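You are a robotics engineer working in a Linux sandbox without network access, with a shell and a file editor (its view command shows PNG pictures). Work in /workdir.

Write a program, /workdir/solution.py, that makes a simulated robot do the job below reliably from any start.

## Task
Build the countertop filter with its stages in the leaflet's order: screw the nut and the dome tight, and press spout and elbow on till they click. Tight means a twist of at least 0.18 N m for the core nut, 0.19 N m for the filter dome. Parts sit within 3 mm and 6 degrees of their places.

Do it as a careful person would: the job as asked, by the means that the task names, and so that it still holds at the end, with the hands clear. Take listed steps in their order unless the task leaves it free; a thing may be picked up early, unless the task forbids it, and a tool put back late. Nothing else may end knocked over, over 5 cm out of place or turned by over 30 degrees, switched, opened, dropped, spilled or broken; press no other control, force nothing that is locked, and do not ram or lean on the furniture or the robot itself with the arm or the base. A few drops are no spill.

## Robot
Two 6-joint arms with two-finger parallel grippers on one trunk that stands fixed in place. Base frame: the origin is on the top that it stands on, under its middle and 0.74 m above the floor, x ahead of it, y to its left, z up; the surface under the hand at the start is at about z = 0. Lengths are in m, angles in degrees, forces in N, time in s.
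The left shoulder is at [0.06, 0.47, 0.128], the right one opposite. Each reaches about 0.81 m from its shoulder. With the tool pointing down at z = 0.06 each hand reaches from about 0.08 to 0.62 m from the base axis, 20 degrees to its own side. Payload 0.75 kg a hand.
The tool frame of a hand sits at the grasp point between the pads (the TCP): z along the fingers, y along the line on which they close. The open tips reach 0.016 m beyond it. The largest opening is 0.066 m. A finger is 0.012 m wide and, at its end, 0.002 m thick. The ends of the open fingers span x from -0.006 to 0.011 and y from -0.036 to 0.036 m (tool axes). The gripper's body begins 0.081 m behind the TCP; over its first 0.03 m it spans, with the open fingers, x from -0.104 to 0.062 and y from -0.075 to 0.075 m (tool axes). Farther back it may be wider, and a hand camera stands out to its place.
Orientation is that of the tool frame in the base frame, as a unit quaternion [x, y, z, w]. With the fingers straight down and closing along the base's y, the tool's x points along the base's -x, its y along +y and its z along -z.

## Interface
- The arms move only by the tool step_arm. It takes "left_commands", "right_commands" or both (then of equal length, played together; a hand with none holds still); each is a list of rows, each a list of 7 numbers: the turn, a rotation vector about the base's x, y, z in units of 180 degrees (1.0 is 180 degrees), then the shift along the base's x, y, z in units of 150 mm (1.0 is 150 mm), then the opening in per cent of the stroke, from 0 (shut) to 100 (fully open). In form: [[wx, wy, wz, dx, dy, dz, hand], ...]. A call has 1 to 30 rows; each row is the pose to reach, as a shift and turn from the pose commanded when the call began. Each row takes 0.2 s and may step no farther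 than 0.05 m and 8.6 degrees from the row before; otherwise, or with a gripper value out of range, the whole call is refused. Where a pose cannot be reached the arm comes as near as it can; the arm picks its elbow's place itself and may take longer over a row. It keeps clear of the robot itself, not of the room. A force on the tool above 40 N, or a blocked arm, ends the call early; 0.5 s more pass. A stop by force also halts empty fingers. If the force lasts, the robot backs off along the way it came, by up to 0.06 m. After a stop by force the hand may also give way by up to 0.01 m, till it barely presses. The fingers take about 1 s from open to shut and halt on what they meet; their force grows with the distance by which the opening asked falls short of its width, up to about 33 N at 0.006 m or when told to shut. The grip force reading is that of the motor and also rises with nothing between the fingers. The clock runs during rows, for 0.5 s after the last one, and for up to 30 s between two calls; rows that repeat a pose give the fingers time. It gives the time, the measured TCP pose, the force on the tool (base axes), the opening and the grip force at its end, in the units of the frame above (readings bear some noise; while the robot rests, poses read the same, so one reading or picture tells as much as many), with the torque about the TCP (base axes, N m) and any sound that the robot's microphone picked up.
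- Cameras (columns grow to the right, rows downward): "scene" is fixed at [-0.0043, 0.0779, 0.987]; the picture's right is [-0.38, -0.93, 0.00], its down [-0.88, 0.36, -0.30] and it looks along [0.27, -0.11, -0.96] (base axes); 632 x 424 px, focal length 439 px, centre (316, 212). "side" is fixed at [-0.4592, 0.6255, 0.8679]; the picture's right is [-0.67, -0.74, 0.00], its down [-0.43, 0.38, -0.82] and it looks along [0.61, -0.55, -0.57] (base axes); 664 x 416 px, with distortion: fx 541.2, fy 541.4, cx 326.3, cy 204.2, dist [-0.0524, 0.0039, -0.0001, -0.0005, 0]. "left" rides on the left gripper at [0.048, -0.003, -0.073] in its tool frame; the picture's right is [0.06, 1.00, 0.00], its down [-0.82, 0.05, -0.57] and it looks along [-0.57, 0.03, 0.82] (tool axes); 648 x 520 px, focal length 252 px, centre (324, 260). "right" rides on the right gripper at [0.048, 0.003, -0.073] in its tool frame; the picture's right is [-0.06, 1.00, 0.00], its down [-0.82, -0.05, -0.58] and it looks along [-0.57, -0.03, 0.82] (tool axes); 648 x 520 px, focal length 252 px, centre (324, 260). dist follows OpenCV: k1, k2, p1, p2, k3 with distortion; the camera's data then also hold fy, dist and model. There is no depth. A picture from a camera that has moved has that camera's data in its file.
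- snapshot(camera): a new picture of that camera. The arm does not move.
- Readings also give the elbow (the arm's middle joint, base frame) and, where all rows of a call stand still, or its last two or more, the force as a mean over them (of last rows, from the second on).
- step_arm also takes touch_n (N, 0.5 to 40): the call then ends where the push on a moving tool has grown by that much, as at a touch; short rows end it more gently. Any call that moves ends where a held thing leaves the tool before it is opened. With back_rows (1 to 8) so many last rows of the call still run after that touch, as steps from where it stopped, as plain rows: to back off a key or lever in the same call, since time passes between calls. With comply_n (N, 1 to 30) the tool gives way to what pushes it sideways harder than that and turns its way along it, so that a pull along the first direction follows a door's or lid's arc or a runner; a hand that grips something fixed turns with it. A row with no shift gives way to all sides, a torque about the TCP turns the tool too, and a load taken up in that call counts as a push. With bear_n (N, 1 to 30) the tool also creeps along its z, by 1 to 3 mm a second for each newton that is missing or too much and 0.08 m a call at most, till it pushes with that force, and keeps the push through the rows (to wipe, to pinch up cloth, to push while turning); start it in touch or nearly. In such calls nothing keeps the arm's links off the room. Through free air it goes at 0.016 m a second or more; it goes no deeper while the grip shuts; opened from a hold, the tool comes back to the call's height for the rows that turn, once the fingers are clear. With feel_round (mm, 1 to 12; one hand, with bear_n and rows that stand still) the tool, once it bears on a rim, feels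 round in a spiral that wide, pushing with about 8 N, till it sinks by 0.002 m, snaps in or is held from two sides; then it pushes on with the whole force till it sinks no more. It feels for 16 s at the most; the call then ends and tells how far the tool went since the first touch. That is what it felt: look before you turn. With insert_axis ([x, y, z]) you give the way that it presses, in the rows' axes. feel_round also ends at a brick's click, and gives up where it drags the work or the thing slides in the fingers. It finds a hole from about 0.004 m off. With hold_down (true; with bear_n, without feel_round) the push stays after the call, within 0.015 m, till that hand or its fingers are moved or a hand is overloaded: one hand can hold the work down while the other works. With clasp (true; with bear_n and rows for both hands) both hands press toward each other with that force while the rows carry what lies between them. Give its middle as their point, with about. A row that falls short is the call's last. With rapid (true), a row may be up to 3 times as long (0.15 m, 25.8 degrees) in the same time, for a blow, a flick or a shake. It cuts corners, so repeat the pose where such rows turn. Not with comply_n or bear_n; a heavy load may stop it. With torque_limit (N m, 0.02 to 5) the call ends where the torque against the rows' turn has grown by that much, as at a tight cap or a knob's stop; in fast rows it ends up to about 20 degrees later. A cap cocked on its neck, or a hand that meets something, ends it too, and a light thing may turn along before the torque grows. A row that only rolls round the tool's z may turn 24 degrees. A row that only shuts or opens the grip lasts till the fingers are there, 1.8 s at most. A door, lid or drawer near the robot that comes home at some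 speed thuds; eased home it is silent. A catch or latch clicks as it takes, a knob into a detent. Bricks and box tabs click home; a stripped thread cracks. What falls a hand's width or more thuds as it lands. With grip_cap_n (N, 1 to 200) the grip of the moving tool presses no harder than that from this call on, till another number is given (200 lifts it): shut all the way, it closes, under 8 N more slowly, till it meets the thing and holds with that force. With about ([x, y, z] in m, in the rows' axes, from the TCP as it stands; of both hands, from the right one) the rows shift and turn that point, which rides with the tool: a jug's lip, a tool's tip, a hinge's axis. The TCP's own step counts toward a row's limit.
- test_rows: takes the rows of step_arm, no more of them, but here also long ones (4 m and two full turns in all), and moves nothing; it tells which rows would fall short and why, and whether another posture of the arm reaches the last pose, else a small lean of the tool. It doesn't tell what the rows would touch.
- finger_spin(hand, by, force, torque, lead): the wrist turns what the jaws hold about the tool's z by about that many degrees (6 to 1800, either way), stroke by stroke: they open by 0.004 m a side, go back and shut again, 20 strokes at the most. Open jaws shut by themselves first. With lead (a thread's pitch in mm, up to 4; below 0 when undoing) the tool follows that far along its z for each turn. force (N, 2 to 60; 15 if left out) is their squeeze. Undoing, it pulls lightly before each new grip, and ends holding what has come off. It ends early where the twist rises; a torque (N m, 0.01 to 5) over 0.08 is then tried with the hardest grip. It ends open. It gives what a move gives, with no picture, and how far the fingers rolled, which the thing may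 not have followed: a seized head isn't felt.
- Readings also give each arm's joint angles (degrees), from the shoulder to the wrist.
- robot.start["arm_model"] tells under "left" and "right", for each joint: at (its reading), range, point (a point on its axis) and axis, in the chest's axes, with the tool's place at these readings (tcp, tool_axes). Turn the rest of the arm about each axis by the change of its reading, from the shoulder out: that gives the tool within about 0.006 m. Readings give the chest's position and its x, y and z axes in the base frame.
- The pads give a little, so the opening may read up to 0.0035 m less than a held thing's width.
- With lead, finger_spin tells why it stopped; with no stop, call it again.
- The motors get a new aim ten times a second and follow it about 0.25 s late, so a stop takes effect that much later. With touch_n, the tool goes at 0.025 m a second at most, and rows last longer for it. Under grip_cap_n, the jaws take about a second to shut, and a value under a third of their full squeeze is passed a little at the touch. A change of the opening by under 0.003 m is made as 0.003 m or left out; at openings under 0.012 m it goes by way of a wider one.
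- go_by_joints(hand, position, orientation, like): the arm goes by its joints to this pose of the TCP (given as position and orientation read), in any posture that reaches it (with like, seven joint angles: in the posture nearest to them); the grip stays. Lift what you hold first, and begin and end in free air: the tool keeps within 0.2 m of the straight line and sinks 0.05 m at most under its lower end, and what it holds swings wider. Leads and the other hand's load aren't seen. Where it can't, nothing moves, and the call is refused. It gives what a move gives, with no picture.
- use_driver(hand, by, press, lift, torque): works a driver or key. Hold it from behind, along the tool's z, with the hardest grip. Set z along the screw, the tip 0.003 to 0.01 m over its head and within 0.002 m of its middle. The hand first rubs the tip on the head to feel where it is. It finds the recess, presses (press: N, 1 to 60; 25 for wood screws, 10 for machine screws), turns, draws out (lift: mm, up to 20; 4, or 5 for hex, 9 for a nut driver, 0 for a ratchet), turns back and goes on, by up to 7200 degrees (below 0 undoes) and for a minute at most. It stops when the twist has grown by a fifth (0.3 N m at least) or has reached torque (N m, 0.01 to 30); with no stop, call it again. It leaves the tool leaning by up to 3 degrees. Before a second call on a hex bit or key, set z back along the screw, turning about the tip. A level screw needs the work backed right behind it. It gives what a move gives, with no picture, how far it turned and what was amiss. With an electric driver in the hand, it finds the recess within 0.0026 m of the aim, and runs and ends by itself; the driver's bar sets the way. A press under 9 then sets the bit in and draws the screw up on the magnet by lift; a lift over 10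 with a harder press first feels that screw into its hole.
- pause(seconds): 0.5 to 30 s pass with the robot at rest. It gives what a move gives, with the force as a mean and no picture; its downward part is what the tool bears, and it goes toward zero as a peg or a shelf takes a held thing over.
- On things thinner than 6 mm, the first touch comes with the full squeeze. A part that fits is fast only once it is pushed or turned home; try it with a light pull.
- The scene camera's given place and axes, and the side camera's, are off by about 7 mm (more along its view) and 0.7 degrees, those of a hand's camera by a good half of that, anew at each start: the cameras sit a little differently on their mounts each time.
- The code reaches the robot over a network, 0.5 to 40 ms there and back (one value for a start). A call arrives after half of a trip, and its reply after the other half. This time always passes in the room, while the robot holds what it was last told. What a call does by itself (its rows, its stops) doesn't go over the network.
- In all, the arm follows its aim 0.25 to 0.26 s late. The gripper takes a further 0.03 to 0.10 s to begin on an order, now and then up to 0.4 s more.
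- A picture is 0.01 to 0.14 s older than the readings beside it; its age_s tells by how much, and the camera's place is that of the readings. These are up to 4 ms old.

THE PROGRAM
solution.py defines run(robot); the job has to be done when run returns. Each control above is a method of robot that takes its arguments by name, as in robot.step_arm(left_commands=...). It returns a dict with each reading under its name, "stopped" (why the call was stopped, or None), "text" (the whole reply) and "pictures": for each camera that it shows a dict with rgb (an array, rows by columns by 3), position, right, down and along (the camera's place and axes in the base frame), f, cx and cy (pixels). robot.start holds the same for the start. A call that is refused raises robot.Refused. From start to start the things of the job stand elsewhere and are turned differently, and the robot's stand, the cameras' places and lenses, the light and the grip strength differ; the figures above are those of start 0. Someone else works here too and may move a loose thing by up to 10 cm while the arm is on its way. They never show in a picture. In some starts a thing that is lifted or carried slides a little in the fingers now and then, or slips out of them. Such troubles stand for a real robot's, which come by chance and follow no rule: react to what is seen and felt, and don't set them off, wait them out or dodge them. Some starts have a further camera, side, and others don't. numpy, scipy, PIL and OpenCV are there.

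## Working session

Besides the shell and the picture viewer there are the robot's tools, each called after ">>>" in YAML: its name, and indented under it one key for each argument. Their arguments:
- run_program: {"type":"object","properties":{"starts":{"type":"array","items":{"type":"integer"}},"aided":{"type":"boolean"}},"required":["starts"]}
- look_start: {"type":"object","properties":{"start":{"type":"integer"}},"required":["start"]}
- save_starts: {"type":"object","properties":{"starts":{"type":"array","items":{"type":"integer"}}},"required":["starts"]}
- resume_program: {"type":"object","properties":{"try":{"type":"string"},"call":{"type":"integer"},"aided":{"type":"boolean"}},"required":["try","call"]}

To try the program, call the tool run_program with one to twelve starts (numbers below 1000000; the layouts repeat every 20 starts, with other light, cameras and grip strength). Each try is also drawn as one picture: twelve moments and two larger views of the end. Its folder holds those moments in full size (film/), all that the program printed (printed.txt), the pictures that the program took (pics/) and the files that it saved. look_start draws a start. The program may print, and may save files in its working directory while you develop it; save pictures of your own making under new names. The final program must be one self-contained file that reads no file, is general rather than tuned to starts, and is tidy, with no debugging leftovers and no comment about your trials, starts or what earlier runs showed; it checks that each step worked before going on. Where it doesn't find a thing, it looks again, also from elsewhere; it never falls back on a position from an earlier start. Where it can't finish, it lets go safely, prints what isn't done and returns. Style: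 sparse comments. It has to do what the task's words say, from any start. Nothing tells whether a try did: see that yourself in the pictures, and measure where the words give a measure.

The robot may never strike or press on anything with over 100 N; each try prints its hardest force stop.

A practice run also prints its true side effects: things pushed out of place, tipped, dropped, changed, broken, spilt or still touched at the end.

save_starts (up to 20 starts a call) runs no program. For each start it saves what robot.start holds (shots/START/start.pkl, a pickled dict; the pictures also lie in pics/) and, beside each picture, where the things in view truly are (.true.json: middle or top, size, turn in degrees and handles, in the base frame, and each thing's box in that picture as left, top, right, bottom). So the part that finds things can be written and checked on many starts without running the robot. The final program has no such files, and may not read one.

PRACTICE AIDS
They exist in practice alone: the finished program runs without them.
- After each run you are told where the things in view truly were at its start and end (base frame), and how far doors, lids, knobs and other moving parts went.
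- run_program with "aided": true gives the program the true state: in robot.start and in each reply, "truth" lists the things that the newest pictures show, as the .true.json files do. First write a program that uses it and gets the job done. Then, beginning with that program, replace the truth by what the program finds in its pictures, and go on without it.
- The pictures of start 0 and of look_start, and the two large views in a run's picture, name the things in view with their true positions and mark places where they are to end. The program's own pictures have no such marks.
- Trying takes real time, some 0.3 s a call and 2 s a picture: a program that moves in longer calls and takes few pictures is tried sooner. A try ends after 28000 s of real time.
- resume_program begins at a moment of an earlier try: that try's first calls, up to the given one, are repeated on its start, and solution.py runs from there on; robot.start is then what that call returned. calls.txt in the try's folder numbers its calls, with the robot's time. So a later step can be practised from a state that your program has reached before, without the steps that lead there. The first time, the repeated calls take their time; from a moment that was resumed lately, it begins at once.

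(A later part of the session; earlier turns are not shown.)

View /workdir/v/a.png

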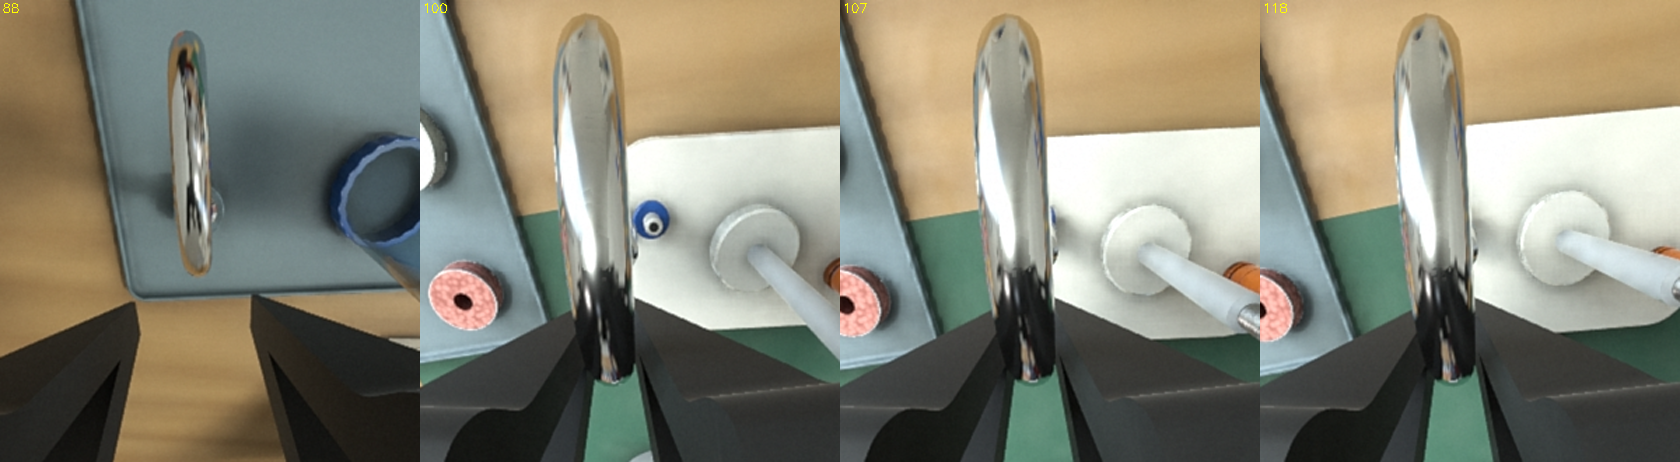

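```bash
cd /workdir; ls; ls src exp tools runs; wc -l src/* exp/*
```

```text
exp
pics
runs
shots
solution.py
src
start0
tools
v
exp:
base.py
e1.py
e2.py
e3.py
e4.py
id1.py
kin.py
n1.py
r1.py
s1.py
s2.py
s3.py
s4.py
t1.py

runs:
002_start3
003_start3
004_start3
005_start0
005_start1
005_start16
005_start9
006_start0
007_start0
008_start1
009_start0
010_start0
011_start0
012_start0
013_start0
014_start0
015_start0
016_start0
017_start0
018_start0
019_start0
020_start0
021_start0
021_start3
022_start0
022_start1
022_start16
022_start3
023_start16
023_start3
024_start16
025_start16
026_start16
027_start16
028_start0
028_start16
028_start3
028_start5
028_start8
028_start9
029_start0
029_start16
029_start3
029_start5
029_start8
029_start9

src:
0_dev.txt
1_geometry.py
2_shapes.py
3_vision.py
4_arm.py
5_parts.py
6_job.py
7_sight.py
8_work.py

tools:
an2.py
an2b.py
build.py
c1.py
c2.py
c3.py
c4.py
c5.py
c6.py
c7.py
c8.py
crop.py
dev.py
ed.py
fitlib.py
lagan.py
logm.py
mont.py
pics.py
s1.py
s2.py
s3.py
s4.py
s5.py
s6.py
shapefit.py
show.sh
sim.py
stiff.py
t1.py
t2.py
t3.py
t4.py
t5.py
t6.py
t7.py
tr.py
truth.py
u1.py
u2.py
u3.py
u4.py
   68 src/0_dev.txt
   93 src/1_geometry.py
  177 src/2_shapes.py
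  206 src/3_vision.py
  290 src/4_arm.py
   62 src/5_parts.py
  137 src/6_job.py
  141 src/7_sight.py
  200 src/8_work.py
   31 exp/base.py
   28 exp/e1.py
   22 exp/e2.py
   44 exp/e3.py
   20 exp/e4.py
   25 exp/id1.py
   27 exp/kin.py
   26 exp/n1.py
   33 exp/r1.py
   79 exp/s1.py
   17 exp/s2.py
   23 exp/s3.py
   15 exp/s4.py
    5 exp/t1.py
 1769 total
```

```bash
cd /workdir; cat src/0_dev.txt src/1_*.py src/2_*.py
```

```text
import os, pickle, time
np.set_printoptions(precision=2, suppress=True, linewidth=200)
DEV = dict(calls=[], trace=[], n=0, t=0, quiet=False, out='.')
def log(*a):
    with open(DEV['out'] + '/log.txt', 'a') as f:
        print('%3d %5.1f' % (DEV['n'], DEV['t']), *[('%.2f' % x) if isinstance(x, float) else x for x in a], file=f)
def trace(kind, **k): DEV['trace'].append((kind, k))
def note(tag, view, fit, *a):
    log(tag, 'q %.2f n %d c %.2f' % (fit.quality, fit.count, getattr(fit, 'colour', 0)), 1000 * fit.pose[:3, 3], 'tilt', np.degrees(fit.pose[:2, 2]), 'yaw %.1f' % heading(fit.pose[:, 0]), *a)
    im = np.clip(view.image[..., ::-1], 0, 255).astype(np.uint8).copy(); im[~view.free] //= 2
    im = cv2.resize(im, None, fx=2, fy=2)
    if id(view) in getattr(fit, 'marks', {}):
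        for p, o, g in zip(*fit.marks[id(view)]):
            cv2.circle(im, tuple(map(int, (2 * p + 0.5).round())), 1, (0, 255, 0) if abs(o) < 1 and g > 0.034 else (0, 0, 255), -1)
    os.makedirs(DEV['out'] + '/fits', exist_ok=True)
    cv2.imwrite(DEV['out'] + '/fits/%03d_%s.jpg' % (DEV['n'], tag.replace(' ', '_')), im, [1, 85])
class Recorder:
    def __init__(s, robot):
        s.robot, s.start, s.Refused = robot, robot.start, robot.Refused
        s.keep('start', {}, robot.start)
    def keep(s, name, k, r):
        r = dict(r)
        if 'pictures' in r:
            r['pictures'] = {c: dict(p, rgb=cv2.imencode('.png', p['rgb'], [16, 1])[1]) for c, p in r['pictures'].items()}
        with open('calls.pkl', 'ab') as f: pickle.dump((name, k, r), f)
    def __getattr__(s, name):
        def call(**k):
            DEV['n'] += 1
            r = getattr(s.robot, name)(**k); s.keep(name, k, r)
            DEV['t'] = r.get('t', DEV['t']); DEV['truth'] = r.get('truth', DEV.get('truth'))
            usual = ('stops so far', 'left_', 'right_', 'chest', 't:', 'left joints allow', 'right joints allow', 'taken', 'truth')
            odd = [l for l in r['text'].split('\n') if l and not l.startswith(usual)]
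            if odd and name != 'snapshot': log('      >>', name, odd)
            return r
        return call
class _Out(pickle.Pickler):
    def persistent_id(s, o): return o.name if isinstance(o, Part) else None
class _In(pickle.Unpickler):
    def persistent_load(s, n): return next(p for p in PARTS if p.name == n)
def checkpoint(job, tag, **extra):
    log('=====', tag)
    st = dict(job={k: v for k, v in job.__dict__.items() if k not in ('robot', 'arms')}, n=DEV['n'], extra=extra,
              arms={h: {k: v for k, v in a.__dict__.items() if k != 'robot'} for h, a in job.arms.items()})
    with open(DEV['out'] + '/ck_%03d_%s.pkl' % (DEV['n'], tag.replace(' ', '_')), 'wb') as f: _Out(f).dump(st)
def restore(robot, path):
    st = _In(open(path, 'rb')).load(); job = Job.__new__(Job); job.__dict__.update(st['job']); job.robot = robot; job.arms = {}
    for h, d in st['arms'].items():
        a = job.arms[h] = Arm.__new__(Arm); a.__dict__.update(d); a.robot = robot
    DEV['n'] = st['n']; job.__dict__.setdefault('shunned', [])
    return job, st['extra']
def truly(robot, camera, *names):
    r = robot.snapshot(camera=camera)
    for t in (r.get('truth') or {}).get('things', []) if isinstance(r.get('truth'), dict) else r.get('truth') or []:
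        if any(n in t['name'] for n in names): log('   TRUE', t['name'], t['centre'], 'yaw', t.get('yaw'), 'tilt', t.get('tilt'), t.get('foot_top_z'))
    return r
def layout(robot):
    p = np.array(robot.start['left_position'] + robot.start['right_position'])
    T = robot.start['truth']; T = T.get('things', T) if isinstance(T, dict) else T
    b = next(t for t in T if t['name'] == 'filter base')
    import json
    def base(s):
        J = json.load(open('/workdir/shots/%d/pics/000_scene.true.json' % s)); J = J.get('things', J) if isinstance(J, dict) else J
        return next(t for t in J if t['name'] == 'filter base')['centre']
    return int(np.argmin([np.linalg.norm(np.subtract(base(s), b['centre'])) for s in range(20)]))
def tell(arm, tag):
    log(tag, 1000 * arm.tool[:3, 3], 'tilt', np.degrees(arm.tool[:2, 2]), 'j5 %.1f' % arm.joints[5], arm.force, arm.reply[arm.side + '_ft_torque'], 'w %.1f' % (1000 * arm.width), 'push %.1f' % arm.push)
"""Builds the countertop filter: seal, five stages, plate, nut, dome, spout and inlet elbow.

Poses are 4 x 4 matrices in the base frame. Lengths are in m, angles in degrees.
"""
import itertools

import cv2
import numpy as np
from scipy.optimize import least_squares
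from scipy.spatial.transform import Rotation

X, Y, Z = np.eye(3)
ORIGIN, FLAT = np.zeros(3), X + Y


class Trouble(Exception):
    """A step did not work out."""


def unit(v):
    return v / (np.linalg.norm(v, axis=-1, keepdims=True) + 1e-12)


def frame(position=ORIGIN, axes=np.eye(3)):
    position, axes = np.asarray(position, float), np.asarray(axes, float)
    pose = np.zeros(np.broadcast_shapes(position.shape[:-1], axes.shape[:-2]) + (4, 4))
    pose[..., :3, :3], pose[..., :3, 3], pose[..., 3, 3] = axes, position, 1
    return pose


def rotation(vector):
    vector = np.asarray(vector, float)
    matrices = Rotation.from_rotvec(vector.reshape(-1, 3)).as_matrix()
    return matrices.reshape(vector.shape[:-1] + (3, 3))


def turned(axis, degrees):
    return frame(ORIGIN, rotation(np.radians(degrees)[..., None] * axis))


def inverse(pose):
    return np.linalg.inv(pose)


def rotate(pose, vectors):
    return vectors @ np.swapaxes(pose[..., :3, :3], -1, -2)


def transform(pose, points):
    return rotate(pose, points) + (pose[..., None, :3, 3] if np.ndim(points) > 1 else pose[..., :3, 3])


def nudge(pose, change):
    """Turns a pose about its own origin by change[:3] (radians) and shifts it by change[3:]."""
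    change = np.asarray(change, float)
    return frame(pose[..., :3, 3] + change[..., 3:], rotation(change[..., :3]) @ pose[..., :3, :3])


def gap(a, b):
    """The change that nudges pose a onto pose b."""
    turn = b[..., :3, :3] @ np.swapaxes(a[..., :3, :3], -1, -2)
    vector = Rotation.from_matrix(turn.reshape(-1, 3, 3)).as_rotvec().reshape(turn.shape[:-1])
    return np.concatenate([vector, b[..., :3, 3] - a[..., :3, 3]], -1)


def raised(pose, height):
    return frame(height * Z) @ pose


def heading(vector):
    return np.degrees(np.arctan2(vector[..., 1], vector[..., 0]))


def angle(a, b):
    return np.degrees(np.arccos(np.clip((unit(a) * unit(b)).sum(-1), -1, 1)))


def wrap(degrees):
    return (degrees + 180) % 360 - 180


def upright(position, yaw=0.0):
    return frame(position) @ turned(Z, yaw)


def pointing(position, yaw, lean):
    """A tool pose with the fingers down, leant so that they point along yaw with the camera low."""
    return upright(position, yaw) @ turned(Y, 180.0 - np.asarray(lean))


def spread(turn, shift):
    """Standard deviations of a pose, from degrees and millimetres (one number or three)."""
    return np.r_[np.radians(turn) * np.ones(3), np.asarray(shift) / 1000 * np.ones(3)]


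# Colours as log(R/G), log(B/G), log(G), each with its tolerance.
COLOURS = {
    'red': ((0.87, -0.03, 4.5), (0.22, 0.1, 0.6)),
    'white': ((-0.02, -0.01, 5.5), (0.07, 0.08, 0.35)),
    'gold': ((0.15, -0.56, 5.2), (0.09, 0.16, 0.5)),
    'black': ((-0.06, 0.04, 4.25), (0.08, 0.09, 0.4)),
    'pink': ((0.33, -0.03, 4.95), (0.1, 0.08, 0.5)),
    'green': ((-0.35, -0.24, 5.2), (0.11, 0.1, 0.45)),
    'grey': ((-0.08, 0.05, 4.9), (0.07, 0.08, 0.4)),
    'slate': ((-0.17, 0.05, 4.25), (0.1, 0.08, 0.45)),
    'yellow': ((0.14, -1.1, 5.1), (0.12, 0.3, 0.6)),
    'blue': ((-0.55, 0.6, 4.4), (0.28, 0.25, 0.8)),
    'orange': ((0.7, -0.75, 4.6), (0.22, 0.25, 0.6)),
}


def spokes(axis, count):
    first = unit(np.cross(axis, Y if abs(axis[1]) < 0.9 else X))
    a = np.linspace(0, 2 * np.pi, count, endpoint=False)[:, None]
    return np.cos(a) * first + np.sin(a) * np.cross(axis, first)


class Shape:
    """What a thing looks like: edges, coloured spots, and cylinders that hide what is behind.

    An edge sample shows while both of its normals face the camera. With a radius, it stands for
    the outline of a round bar along its tangent.
    """

    def __init__(self):
        self.edges = np.zeros((0, 13))
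        self.spots = {}
        self.solids = []

    def edge(self, points, tangents, radius=0.0, normal=ORIGIN, other=ORIGIN):
        columns = np.broadcast_arrays(points, tangents, normal, other)
        self.edges = np.r_[self.edges, np.c_[np.hstack(columns), np.full(len(points), radius)]]

    def rim(self, centre, radius, count, face=1, wall=0):
        """A level circle, seen from above (or below) and, with wall, only its near or far half."""
        out = spokes(Z, count)
        self.edge(centre + radius * out, np.cross(Z, out), 0.0, face * Z, wall * out)
        return self

    def bar(self, points, radius):
        tangents = unit(np.gradient(points, axis=0))
        self.edge(points, tangents, radius)
        self.edge(points, -tangents, radius)
        return self

    def paint(self, colour, points, normals):
        spots = np.hstack(np.broadcast_arrays(points, normals))
        self.spots[colour] = np.r_[self.spots.get(colour, np.zeros((0, 6))), spots]

    def lathe(self, profile, count):
        """The outline of a body that is round about z, from its profile: (radius, height) going up."""
        profile = np.array([(0, profile[0][1]), *profile, (0, profile[-1][1])])
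        normals, out = unit(np.diff(profile, axis=0))[:, ::-1] * [1, -1], spokes(Z, count)
        faces = [radial * out + axial * Z for radial, axial in normals]
        for (radius, height), below, above in zip(profile[1:], faces, faces[1:]):
            for sign in (1, -1):
                self.edge(radius * out + height * Z, np.cross(Z, out), 0.0, sign * below, -sign * above)
        radius, widest = profile[:, 0].max(), profile[profile[:, 0] == profile[:, 0].max(), 1]
        a, b = widest.min() * Z, widest.max() * Z
        if (along := round(count * (b - a)[2] / radius / 6)) > 1:
            self.bar(np.linspace(a, b, along + 2)[1:-1], radius)
        return self

    def fill(self, colour, low, high, radius):
        """Makes a cylinder about z solid and paints it."""
        self.paint(colour, high * Z + 0.65 * radius * spokes(Z, 10), Z)
        self.paint(colour, low * Z + 0.65 * radius * spokes(Z, 10), -Z)
        if high - low > 0.4 * radius:
            self.paint(colour, (low + high) / 2 * Z + radius * spokes(Z, 8), spokes(Z, 8))
        self.solids.append((low * Z, high * Z, radius))
        return self

    def add(self, other, pose):
        e = other.edges
        turned_columns = [rotate(pose, e[:, k:k + 3]) for k in (3, 6, 9)]
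        self.edges = np.r_[self.edges, np.hstack([transform(pose, e[:, :3]), *turned_columns, e[:, 12:]])]
        for colour, spots in other.spots.items():
            self.paint(colour, transform(pose, spots[:, :3]), rotate(pose, spots[:, 3:]))
        self.solids += [(*transform(pose, np.array([a, b])), r) for a, b, r in other.solids]
        return self


def washer_shape(colour, radius, height):
    chamfer, hole = 0.0005, 0.0064
    inner = radius - chamfer
    shape = Shape().lathe([(inner, 0), (radius, chamfer), (radius, height - chamfer), (inner, height)], 48)
    shape.rim(height * Z, inner, 24, wall=1).rim(height * Z, hole, 24).rim(ORIGIN, hole, 12, -1)
    return shape.fill(colour, 0, height, inner)


def stage_shape(colour):
    shape = Shape().rim(0.0199 * Z, 0.0216, 48).rim(0.0199 * Z, 0.00635, 24).rim(ORIGIN, 0.0216, 42, -1)
    for height in (0, 0.0025, 0.0175):
        shape.rim(height * Z, 0.02195, 36, wall=1)
    return shape.bar(np.linspace(0.005 * Z, 0.015 * Z, 4), 0.0216).fill(colour, 0, 0.0199, 0.0216)


def nut_shape():
    shape = Shape().rim(0.014 * Z, 0.01385, 48).rim(0.014 * Z, 0.0041, 24).rim(0.0042 * Z, 0.01385, 36, wall=1)
    return shape.fill('yellow', 0, 0.014, 0.0135)


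SLAB_TOP, BOSS_TOP, STUD_TOP, COLLAR_TOP, NIPPLE_TOP = 0.024, 0.038, 0.164, 0.0294, 0.0433
OUTLET, INLET = np.array([0.062, -0.02, 0]), np.array([-0.062, 0.02, 0])


def base_shape():
    shape, fillet, corner = Shape(), 0.0026, 0.0257
    centres = np.array([[1, 1, 0], [-1, 1, 0], [-1, -1, 0], [1, -1, 0]]) * [0.085 - corner, 0.06 - corner, 0]
    for k, centre in enumerate(centres):
        side = np.linspace(centre, centres[(k + 1) % 4], 14 if k % 2 else 24)
        a = np.radians(90 * k + np.r_[np.linspace(10, 80, 6), np.full(len(side), 90)])
        out = np.c_[np.cos(a), np.sin(a), 0 * a]
        points = np.r_[np.tile(centre, (6, 1)), side] + (corner - fillet) * out
        shape.edge(points + (SLAB_TOP - fillet) * Z, np.cross(Z, out), fillet, Z, -out)
        shape.edge(points + (0.0022 + fillet) * Z, np.cross(Z, out), fillet, Z, out)
        shape.paint('white', np.array([centre, centre * [0.4, 1.3, 1]]) + SLAB_TOP * Z, Z)
    shape.rim(0.0366 * Z, 0.025, 30)
    shape.rim(SLAB_TOP * Z, 0.025, 30, wall=1)
    shape.bar(np.linspace(0.06 * Z, 0.144 * Z, 16), 0.0058)
    shape.bar(np.linspace(0.151 * Z, 0.161 * Z, 6), 0.0037)
    shape.rim(STUD_TOP * Z, 0.0032, 14, wall=-1)
    shape.solids += [(SLAB_TOP * Z, 0.0366 * Z, 0.025), (BOSS_TOP * Z, 0.147 * Z, 0.0058)]
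    for port, colour in ((OUTLET, 'blue'), (INLET, 'orange')):
        shape.rim(port + COLLAR_TOP * Z, 0.0104, 20, wall=-1)
        shape.rim(port + SLAB_TOP * Z, 0.0104, 20, wall=1)
        shape.rim(port + NIPPLE_TOP * Z, 0.0026, 10)
        shape.paint(colour, port + COLLAR_TOP * Z + 0.0075 * spokes(Z, 6), Z)
    return shape


def dome_shape():
    shape = Shape().lathe([(0.029, 0), (0.029, 0.0175)], 42).rim(0.0175 * Z, 0.0253, 36)
    shape.paint('blue', 0.009 * Z + 0.029 * spokes(Z, 16), spokes(Z, 16))
    shape.lathe([(0.0289, 0.1448), (0.0289, 0.1592), (0.0254, 0.163)], 42).fill('blue', 0.1448, 0.163, 0.0254)
    return shape.bar(np.linspace(0.03 * Z, 0.135 * Z, 12), 0.0289)


def tube_shape():
    """The spout above its sleeve. The hook reaches along -y."""
    a = np.radians(np.linspace(0, 180, 24))[:, None]
    hook = 0.1106 * Z + 0.0282 * (np.sin(a) * Z + (np.cos(a) - 1) * Y)
    tail = np.linspace(hook[-1], hook[-1] * Y + 0.097 * Z, 4)[1:]
    line = np.r_[np.linspace(0.038 * Z, 0.1106 * Z, 18, endpoint=False), hook, tail]
    shape, joints = Shape().bar(line, 0.0047), line[[0, 19, 23, 27, 31, 35, 39, -1]]
    shape.solids = [(a, b, 0.0047) for a, b in zip(joints, joints[1:])]
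    return shape


def sleeve_shape():
    shape = Shape().lathe([(0.0077, 0), (0.01, 0.0023), (0.01, 0.032), (0.008, 0.034)], 30)
    return shape.rim(0.034 * Z, 0.008, 16, wall=1)


def socket_shape():
    """The tray's socket with the foot of the spout in it."""
    shape = Shape().lathe([(0.014, 0), (0.014, 0.0275)], 36).bar(np.linspace(0.038 * Z, 0.06 * Z, 6), 0.0047)
    shape.solids = [(ORIGIN, 0.0275 * Z, 0.014)]
    shape.paint('slate', 0.013 * Z + 0.014 * spokes(Z, 12), spokes(Z, 12))
    return shape.rim(0.034 * Z, 0.008, 16, wall=1).rim(0.032 * Z, 0.01, 16, wall=1)


def elbow_shape():
    """The branch points along -x."""
    shape = sleeve_shape().fill('orange', 0, 0.034, 0.009)
    branch = Shape().rim(0.0255 * Z, 0.0096, 24).rim(0.0255 * Z, 0.0096, 24, -1, 1)
    branch.rim(0.0282 * Z, 0.0077, 24).rim(0.0282 * Z, 0.005, 14).bar(np.linspace(0.011 * Z, 0.023 * Z, 7), 0.0096)
    branch.paint('orange', 0.017 * Z + 0.0096 * spokes(Z, 12), spokes(Z, 12))
    branch.solids += [(ORIGIN, 0.0255 * Z, 0.0096), (ORIGIN, 0.0282 * Z, 0.0077)]
    return shape.add(branch, frame(0.0232 * Z) @ turned(Y, -90))
```

```bash
cd /workdir; cat src/3_*.py src/5_*.py
```

```text
class View:
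    """One picture, with the pose of its camera (x right, y down, z along)."""

    def __init__(self, picture):
        axes = np.c_[picture['right'], picture['down'], picture['along']]
        self.place = frame(picture['position'], Rotation.from_matrix(axes).as_matrix())
        self.focal, self.centre = picture['f'], np.array([picture['cx'], picture['cy']]) - 0.5
        self.image = cv2.GaussianBlur(picture['rgb'].astype(np.float32), (0, 0), 0.7)
        self.free = np.zeros(self.image.shape[:2], bool)
        self.free[4:-4, 4:-4] = True
        self.cache = {}

    def pixels(self, points):
        """Projects points that are given in the camera's own frame."""
        return points[..., :2] / np.maximum(points[..., 2:], 1e-3) * self.focal + self.centre

    def project(self, points):
        return self.pixels(transform(inverse(self.place), points))

    def index(self, pixels):
        rows, columns = self.free.shape
        return (np.clip(pixels[..., 1] + 0.5, 0, rows - 1).astype(int),
                np.clip(pixels[..., 0] + 0.5, 0, columns - 1).astype(int))

    def cover(self, points, margin=3):
        """Leaves out the part of the picture that lies behind the hull of these points."""
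        mask = np.zeros(self.free.shape, np.uint8)
        hull = cv2.convexHull(np.clip(self.project(points), -5000, 5000).astype(np.int32))
        cv2.fillConvexPoly(mask, hull, 1)
        self.free &= cv2.dilate(mask, np.ones((2 * margin + 1,) * 2, np.uint8)) == 0

    def edge_field(self, blur):
        """Edge strength (0 to 1) times the unit number at twice the angle of the edge's normal."""
        if blur not in self.cache:
            smooth = cv2.GaussianBlur(self.image, (0, 0), blur)
            slope = cv2.Sobel(smooth, cv2.CV_32F, 1, 0) + 1j * cv2.Sobel(smooth, cv2.CV_32F, 0, 1)
            field = (slope ** 2).sum(2) * (blur * 0.31 / (smooth.mean(2) + 25)) ** 2
            self.cache[blur] = (field / (np.abs(field) + 0.02)).astype(np.complex64)
        return self.cache[blur]

    def likeness(self, colour):
        if colour not in self.cache:
            red, green, blue = np.moveaxis(np.log(cv2.GaussianBlur(self.image, (0, 0), 1.0) + 10), 2, 0)
            mean, tolerance = np.float32(COLOURS[colour])
            off = (np.dstack([red - green, blue - green, green]) - mean) / tolerance
            self.cache[colour] = 1 / (1 + (off ** 2).sum(2) / 6) ** 3
        return self.cache[colour]


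def outline(edges, local):
    """Edge points, normals of their planes of sight and visibility, in the camera's frame."""
    points = transform(local, edges[:, :3])
    across = unit(np.cross(points, rotate(local, edges[:, 3:6])))
    sight = unit(points)
    facing = points[..., 2] > 0.015
    for normal in (edges[:, 6:9], edges[:, 9:12]):
        facing &= (rotate(local, normal) * sight).sum(-1) < 0.96 - np.linalg.norm(normal, axis=1)
    sine = np.minimum(edges[:, 12:] / np.linalg.norm(points, axis=-1, keepdims=True), 0.9)
    return points + edges[:, 12:] * (across * np.sqrt(1 - sine ** 2) - sight * sine), across, facing


def hidden(points, eye, solids):
    steps = np.r_[0.002:0.02:0.002, 0.02:0.16:0.004][:, None, None]
    samples = points + steps * unit(eye - points)
    behind = np.zeros(len(points), bool)
    for a, b, radius in solids:
        axis = unit(b - a)
        along = (samples - a) @ axis
        aside = np.linalg.norm(samples - a - along[..., None] * axis, axis=-1)
        behind |= ((along > 3e-4) & (along < np.linalg.norm(b - a) - 3e-4) & (aside < radius - 6e-4)).any(0)
    return behind


def colour_match(view, shape, poses):
    local = (inverse(view.place) @ poses).astype(np.float32)
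    total = np.ones(len(poses))
    for colour, spots in shape.spots.items():
        points = transform(local, spots[:, :3])
        at = view.index(view.pixels(points))
        seen = ((rotate(local, spots[:, 3:]) * unit(points)).sum(-1) < -0.15) & view.free[at]
        total *= ((view.likeness(colour)[at] * seen).sum(1) + 0.25) / (seen.sum(1) + 1)
    return total ** (1 / max(len(shape.spots), 1))


def edge_match(view, edges, poses, blur):
    scores = []
    for chunk in np.array_split(poses, 1 + len(poses) * len(edges) // 200000):
        points, across, facing = outline(edges.astype(np.float32), (inverse(view.place) @ chunk).astype(np.float32))
        at = view.index(view.pixels(points))
        normal = unit(across[..., :2])
        agree = (view.edge_field(blur)[at] * (normal[..., 0] - 1j * normal[..., 1]) ** 2).real
        seen = facing & view.free[at]
        scores.append((agree * seen).sum(1) / np.maximum(seen.sum(1), 0.5 * facing.sum(1) + 1))
    return np.maximum(np.concatenate(scores), 0)


def match(views, shape, poses, size, samples=100):
    """How well each of the poses fits the pictures, overlooking errors of about this size."""
    total = np.zeros(len(poses))
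    for view in views:
        shown = outline(shape.edges, inverse(view.place) @ poses[::1 + len(poses) // 12])[2].any(0)
        edges = np.random.default_rng(0).permutation(shape.edges[shown])[:samples]
        distance = np.linalg.norm(poses[:, :3, 3].mean(0) - view.place[:3, 3])
        blur = float(np.clip(np.round(size * view.focal / distance), 1, 5))
        colour = colour_match(view, shape, poses)
        likely = colour > 0.35 * colour.max()
        total[likely] += edge_match(view, edges, poses[likely], blur) * colour[likely]
    return total / len(views)


def search(views, shape, guess, sigma, count=1500):
    """Likely poses about a guess, by random sampling in rounds that narrow down."""
    random = np.random.default_rng(0)
    changes, likely = np.zeros((1, 6)), []
    for scale, size in ((1, 0.002), (0.4, 0.0013), (0.15, 0.0007)):
        trials = changes[random.integers(len(changes), size=count)] + scale * random.normal(size=(count, 6))
        trials = np.r_[changes, trials]
        scores = match(views, shape, nudge(guess, trials * sigma), size) * np.exp(-0.01 * (trials ** 2).sum(1))
        changes = trials[np.argsort(-scores)[:8]]
        likely = [*changes[:1 if likely else 3], *likely]
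    return nudge(guess, np.array(likely) * sigma)


def nearest_edges(view, pixels, normals, width):
    """Offsets along the normals to the most likely edges, and those edges' contrast."""
    steps = np.arange(-width - 1.5, width + 1.6, 0.5)
    profile = 0
    for aside in (-1, 0, 1):
        grid = pixels[:, None] + steps[:, None] * normals[:, None] + aside * normals[:, None, ::-1] * [1, -1]
        profile += cv2.remap(view.image, grid.astype(np.float32), None, cv2.INTER_CUBIC,
                             borderMode=cv2.BORDER_REPLICATE) / 3
    slope = np.linalg.norm(profile[:, 2:] - profile[:, :-2], axis=2) / (profile.mean((1, 2))[:, None] + 25)
    before, here, after, steps = slope[:, :-2], slope[:, 1:-1], slope[:, 2:], steps[2:-2]
    merit = ((here >= before) & (here > after)) * np.sqrt(here) * np.exp(-0.5 * (steps / width) ** 2)
    best = np.arange(len(pixels)), merit.argmax(1)
    bend = np.minimum(before[best] - 2 * here[best] + after[best], -1e-9)
    offsets = steps[best[1]] + np.clip(0.25 * (before[best] - after[best]) / bend, -0.5, 0.5)
    return offsets, here[best] * (merit[best] > 0)


class Fit:
    """A pose drawn onto the edges in the pictures; quality is the share of edges that were found."""

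    def __init__(self, views, shape, start, sigma, prior=None, widths=(5, 3, 2, 2)):
        prior = start if prior is None else prior
        self.pose, self.quality, self.colour, self.count = start, 0.0, 0.0, 0
        for width in widths:
            rows = [row for view in views if (row := self.measure(view, shape, width))]
            if not rows:
                return
            slopes, offsets, weights = map(np.concatenate, zip(*rows))
            slopes, change = slopes * sigma, np.zeros(6)
            for k in range(6):
                scale = max(0.4, 0.5 * width * 0.7 ** k)
                robust = weights / (1 + ((offsets - slopes @ change) / scale) ** 2) ** 2 / 0.36
                normal = slopes.T @ (slopes * robust[:, None]) + np.eye(6)
                change = np.linalg.solve(normal, slopes.T @ (robust * offsets) + gap(self.pose, prior) / sigma)
            self.pose = nudge(self.pose, change * sigma)
        self.count = len(offsets)
        self.quality = np.mean((np.abs(offsets - slopes @ change) < 1.0) & (weights > 0.08))
        self.information = normal / np.outer(sigma, sigma)
        self.colour = max(colour_match(view, shape, self.pose[None])[0] for view in views)

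    def measure(self, view, shape, width):
        local = inverse(view.place) @ self.pose
        points, across, seen = outline(shape.edges, local)
        pixels = view.pixels(points)
        seen &= view.free[view.index(pixels)]
        seen[seen] = ~hidden(transform(inverse(local), points[seen]), inverse(local)[:3, 3], shape.solids)
        if not seen.any():
            return None
        points, across = points[seen], across[seen]
        offsets, contrast = nearest_edges(view, pixels[seen], unit(across[:, :2]), width)
        gain = view.focal / points[:, 2] / np.linalg.norm(across[:, :2], axis=1)
        pull = rotate(view.place, across * gain[:, None])
        arms = transform(view.place, points) - self.pose[:3, 3]
        self.marks = getattr(self, 'marks', {}); self.marks[id(view)] = pixels[seen], offsets, contrast  #D
        return np.c_[np.cross(arms, pull), pull], offsets, np.clip(contrast / 0.12, 0, 1) ** 2


def refine(views, shape, guess, sigma, count=1500, slack=1):
    starts = [*search(views, shape, guess, sigma, count), guess]
    return max((Fit(views, shape, start, slack * sigma, guess) for start in starts), key=lambda fit: fit.quality)


def scan(view, shape, low, high, height, yaws, step, keep=4):
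    """The best upright poses, well apart, of a thing that stands in this rectangle."""
    xs, ys = np.meshgrid(np.arange(low[0], high[0], step), np.arange(low[1], high[1], step))
    places = np.c_[xs.ravel(), ys.ravel(), np.full(xs.size, height)]
    middle = shape.edges[:, :3].mean(0)[2] * Z
    places = places[view.free[view.index(view.project(places + middle))]]
    if not len(places):
        return []
    poses = np.concatenate([upright(places, yaw) for yaw in yaws])
    if shape.spots:
        colour = np.concatenate([colour_match(view, shape, c) for c in np.array_split(poses, 1 + len(poses) // 20000)])
        poses = poses[np.argsort(-colour)[:20000]]
    scores = match([view], shape, poses, step / 2, 110)
    found = []
    while len(found) < keep and scores.max() > 0:
        best = poses[scores.argmax()]
        found.append((scores.max(), best))
        scores[np.linalg.norm(poses[:, :3, 3] - best[:3, 3], axis=1) < 0.02] = 0
    return found


class Part:
    """A part of the filter, in a frame at the middle of its underside.

    seat: its place on the base. bulk: cylinders that enclose it. width: between the fingers.
    grasps: tool poses in its frame, by lean and yaw. entry: the top of what it goes over.
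    rests: the height at which it lies on the tray.
    """

    def __init__(self, name, shape, seat, bulk, width, grasps, entry=STUD_TOP, rests=0.004, squeeze=20):
        self.name, self.shape, self.seat, self.bulk, self.width = name, shape, frame(seat), bulk, width
        self.grasps, self.entry, self.rests, self.squeeze = grasps, entry, rests, squeeze
        self.round, self.level, self.drawbacks = not seat[:2].any(), seat[2], 0
        self.points = np.concatenate([centre + radius * spokes(unit(b - a), 8) for a, b, radius in bulk
                                      for centre in np.linspace(a, b, 2 + int(np.linalg.norm(b - a) / 0.02))])
        self.height = self.points[:, 2].max()


PAD = np.array([0.0025, 0, 0.009])
ALL_ROUND = np.arange(0, 360, 10.0)


def grasps(hold, leans, yaws=ALL_ROUND, pad=PAD):
    return pointing(hold, np.array(yaws, float), np.array(leans, float)[:, None]) @ frame(-pad)


def disc(name, shape, radius, height, level, holds, **more):
    return Part(name, shape, level * Z, [(ORIGIN, height * Z, radius)], 2 * radius, holds, **more)


SEAL = disc('core seal', washer_shape('red', 0.01885, 0.004), 0.01885, 0.004, BOSS_TOP, grasps(0.005 * Z, [38]),
            rests=0.012, squeeze=200)
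STAGES = [disc(name + ' stage', stage_shape(colour), 0.022, 0.02, BOSS_TOP + 0.004 + 0.02 * k, grasps(0.013 * Z, [35]))
          for k, (name, colour) in enumerate([('sediment', 'white'), ('alloy', 'gold'), ('carbon', 'black'),
                                              ('mineral', 'pink'), ('stone', 'green')])]
PLATE = disc('pressure plate', washer_shape('grey', 0.0208, 0.008), 0.0208, 0.008, BOSS_TOP + 0.104,
             grasps(0.0085 * Z, [0, 10]), rests=0.012)
NUT = disc('core nut', nut_shape(), 0.0142, 0.014, BOSS_TOP + 0.112, grasps(0.0105 * Z, [0], pad=PAD * Z))
DOME = disc('filter dome', dome_shape(), 0.029, 0.163, SLAB_TOP, grasps(0.152 * Z, [15, 20, 25, 30, 35]))
SPOUT = Part('spout', tube_shape().add(sleeve_shape(), np.eye(4)), OUTLET + COLLAR_TOP * Z,
             [(ORIGIN, 0.034 * Z, 0.01), *tube_shape().solids], 0.0094,
             grasps(0.11 * Z, [-30, -20, -10, 0, 10, 20, 30], [-90, 90]), NIPPLE_TOP, squeeze=200)

# The elbow is best held by its sleeve; held by its branch, the hand can also lean sideways.
BRANCH = 0.0232 * Z
BY_SLEEVE = grasps(BRANCH - 0.002 * X, [-50, -40, -35, -30, 40, 45, 50, 60], [0, 180])
BY_BRANCH = np.concatenate([frame(BRANCH - 0.02 * X) @ turned(X, roll) @ grasps(ORIGIN, range(-40, 41, 10), [0, 180])
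                            for roll in range(-45, 46, 15)])
ELBOW = Part('inlet elbow', elbow_shape(), INLET + COLLAR_TOP * Z,
             [(ORIGIN, 0.034 * Z, 0.01), (BRANCH, BRANCH - 0.028 * X, 0.01)], 0.0196,
             np.r_[BY_SLEEVE, BY_BRANCH], NIPPLE_TOP, squeeze=200)
ELBOW.drawbacks = 1.5 * (np.arange(len(ELBOW.grasps)) >= len(BY_SLEEVE))[:, None]
PARTS = [SEAL, *STAGES, PLATE, NUT, DOME, SPOUT, ELBOW]

BASE, SOCKET = base_shape(), socket_shape()
SOCKETED = tube_shape().add(SOCKET, np.eye(4))
BASE_BULK = [(x * X, x * X + SLAB_TOP * Z, 0.06) for x in (-0.035, 0, 0.035)] + [
    (ORIGIN, BOSS_TOP * Z, 0.025), (ORIGIN, STUD_TOP * Z, 0.006),
    (OUTLET, OUTLET + NIPPLE_TOP * Z, 0.008), (INLET, INLET + NIPPLE_TOP * Z, 0.008)]
TRUNK = [(ORIGIN, 0.05 * Z, 0.05), (ORIGIN, Z, 0.03)]
PEDESTAL = [(ORIGIN, 0.2 * Z, 0.115)]
```

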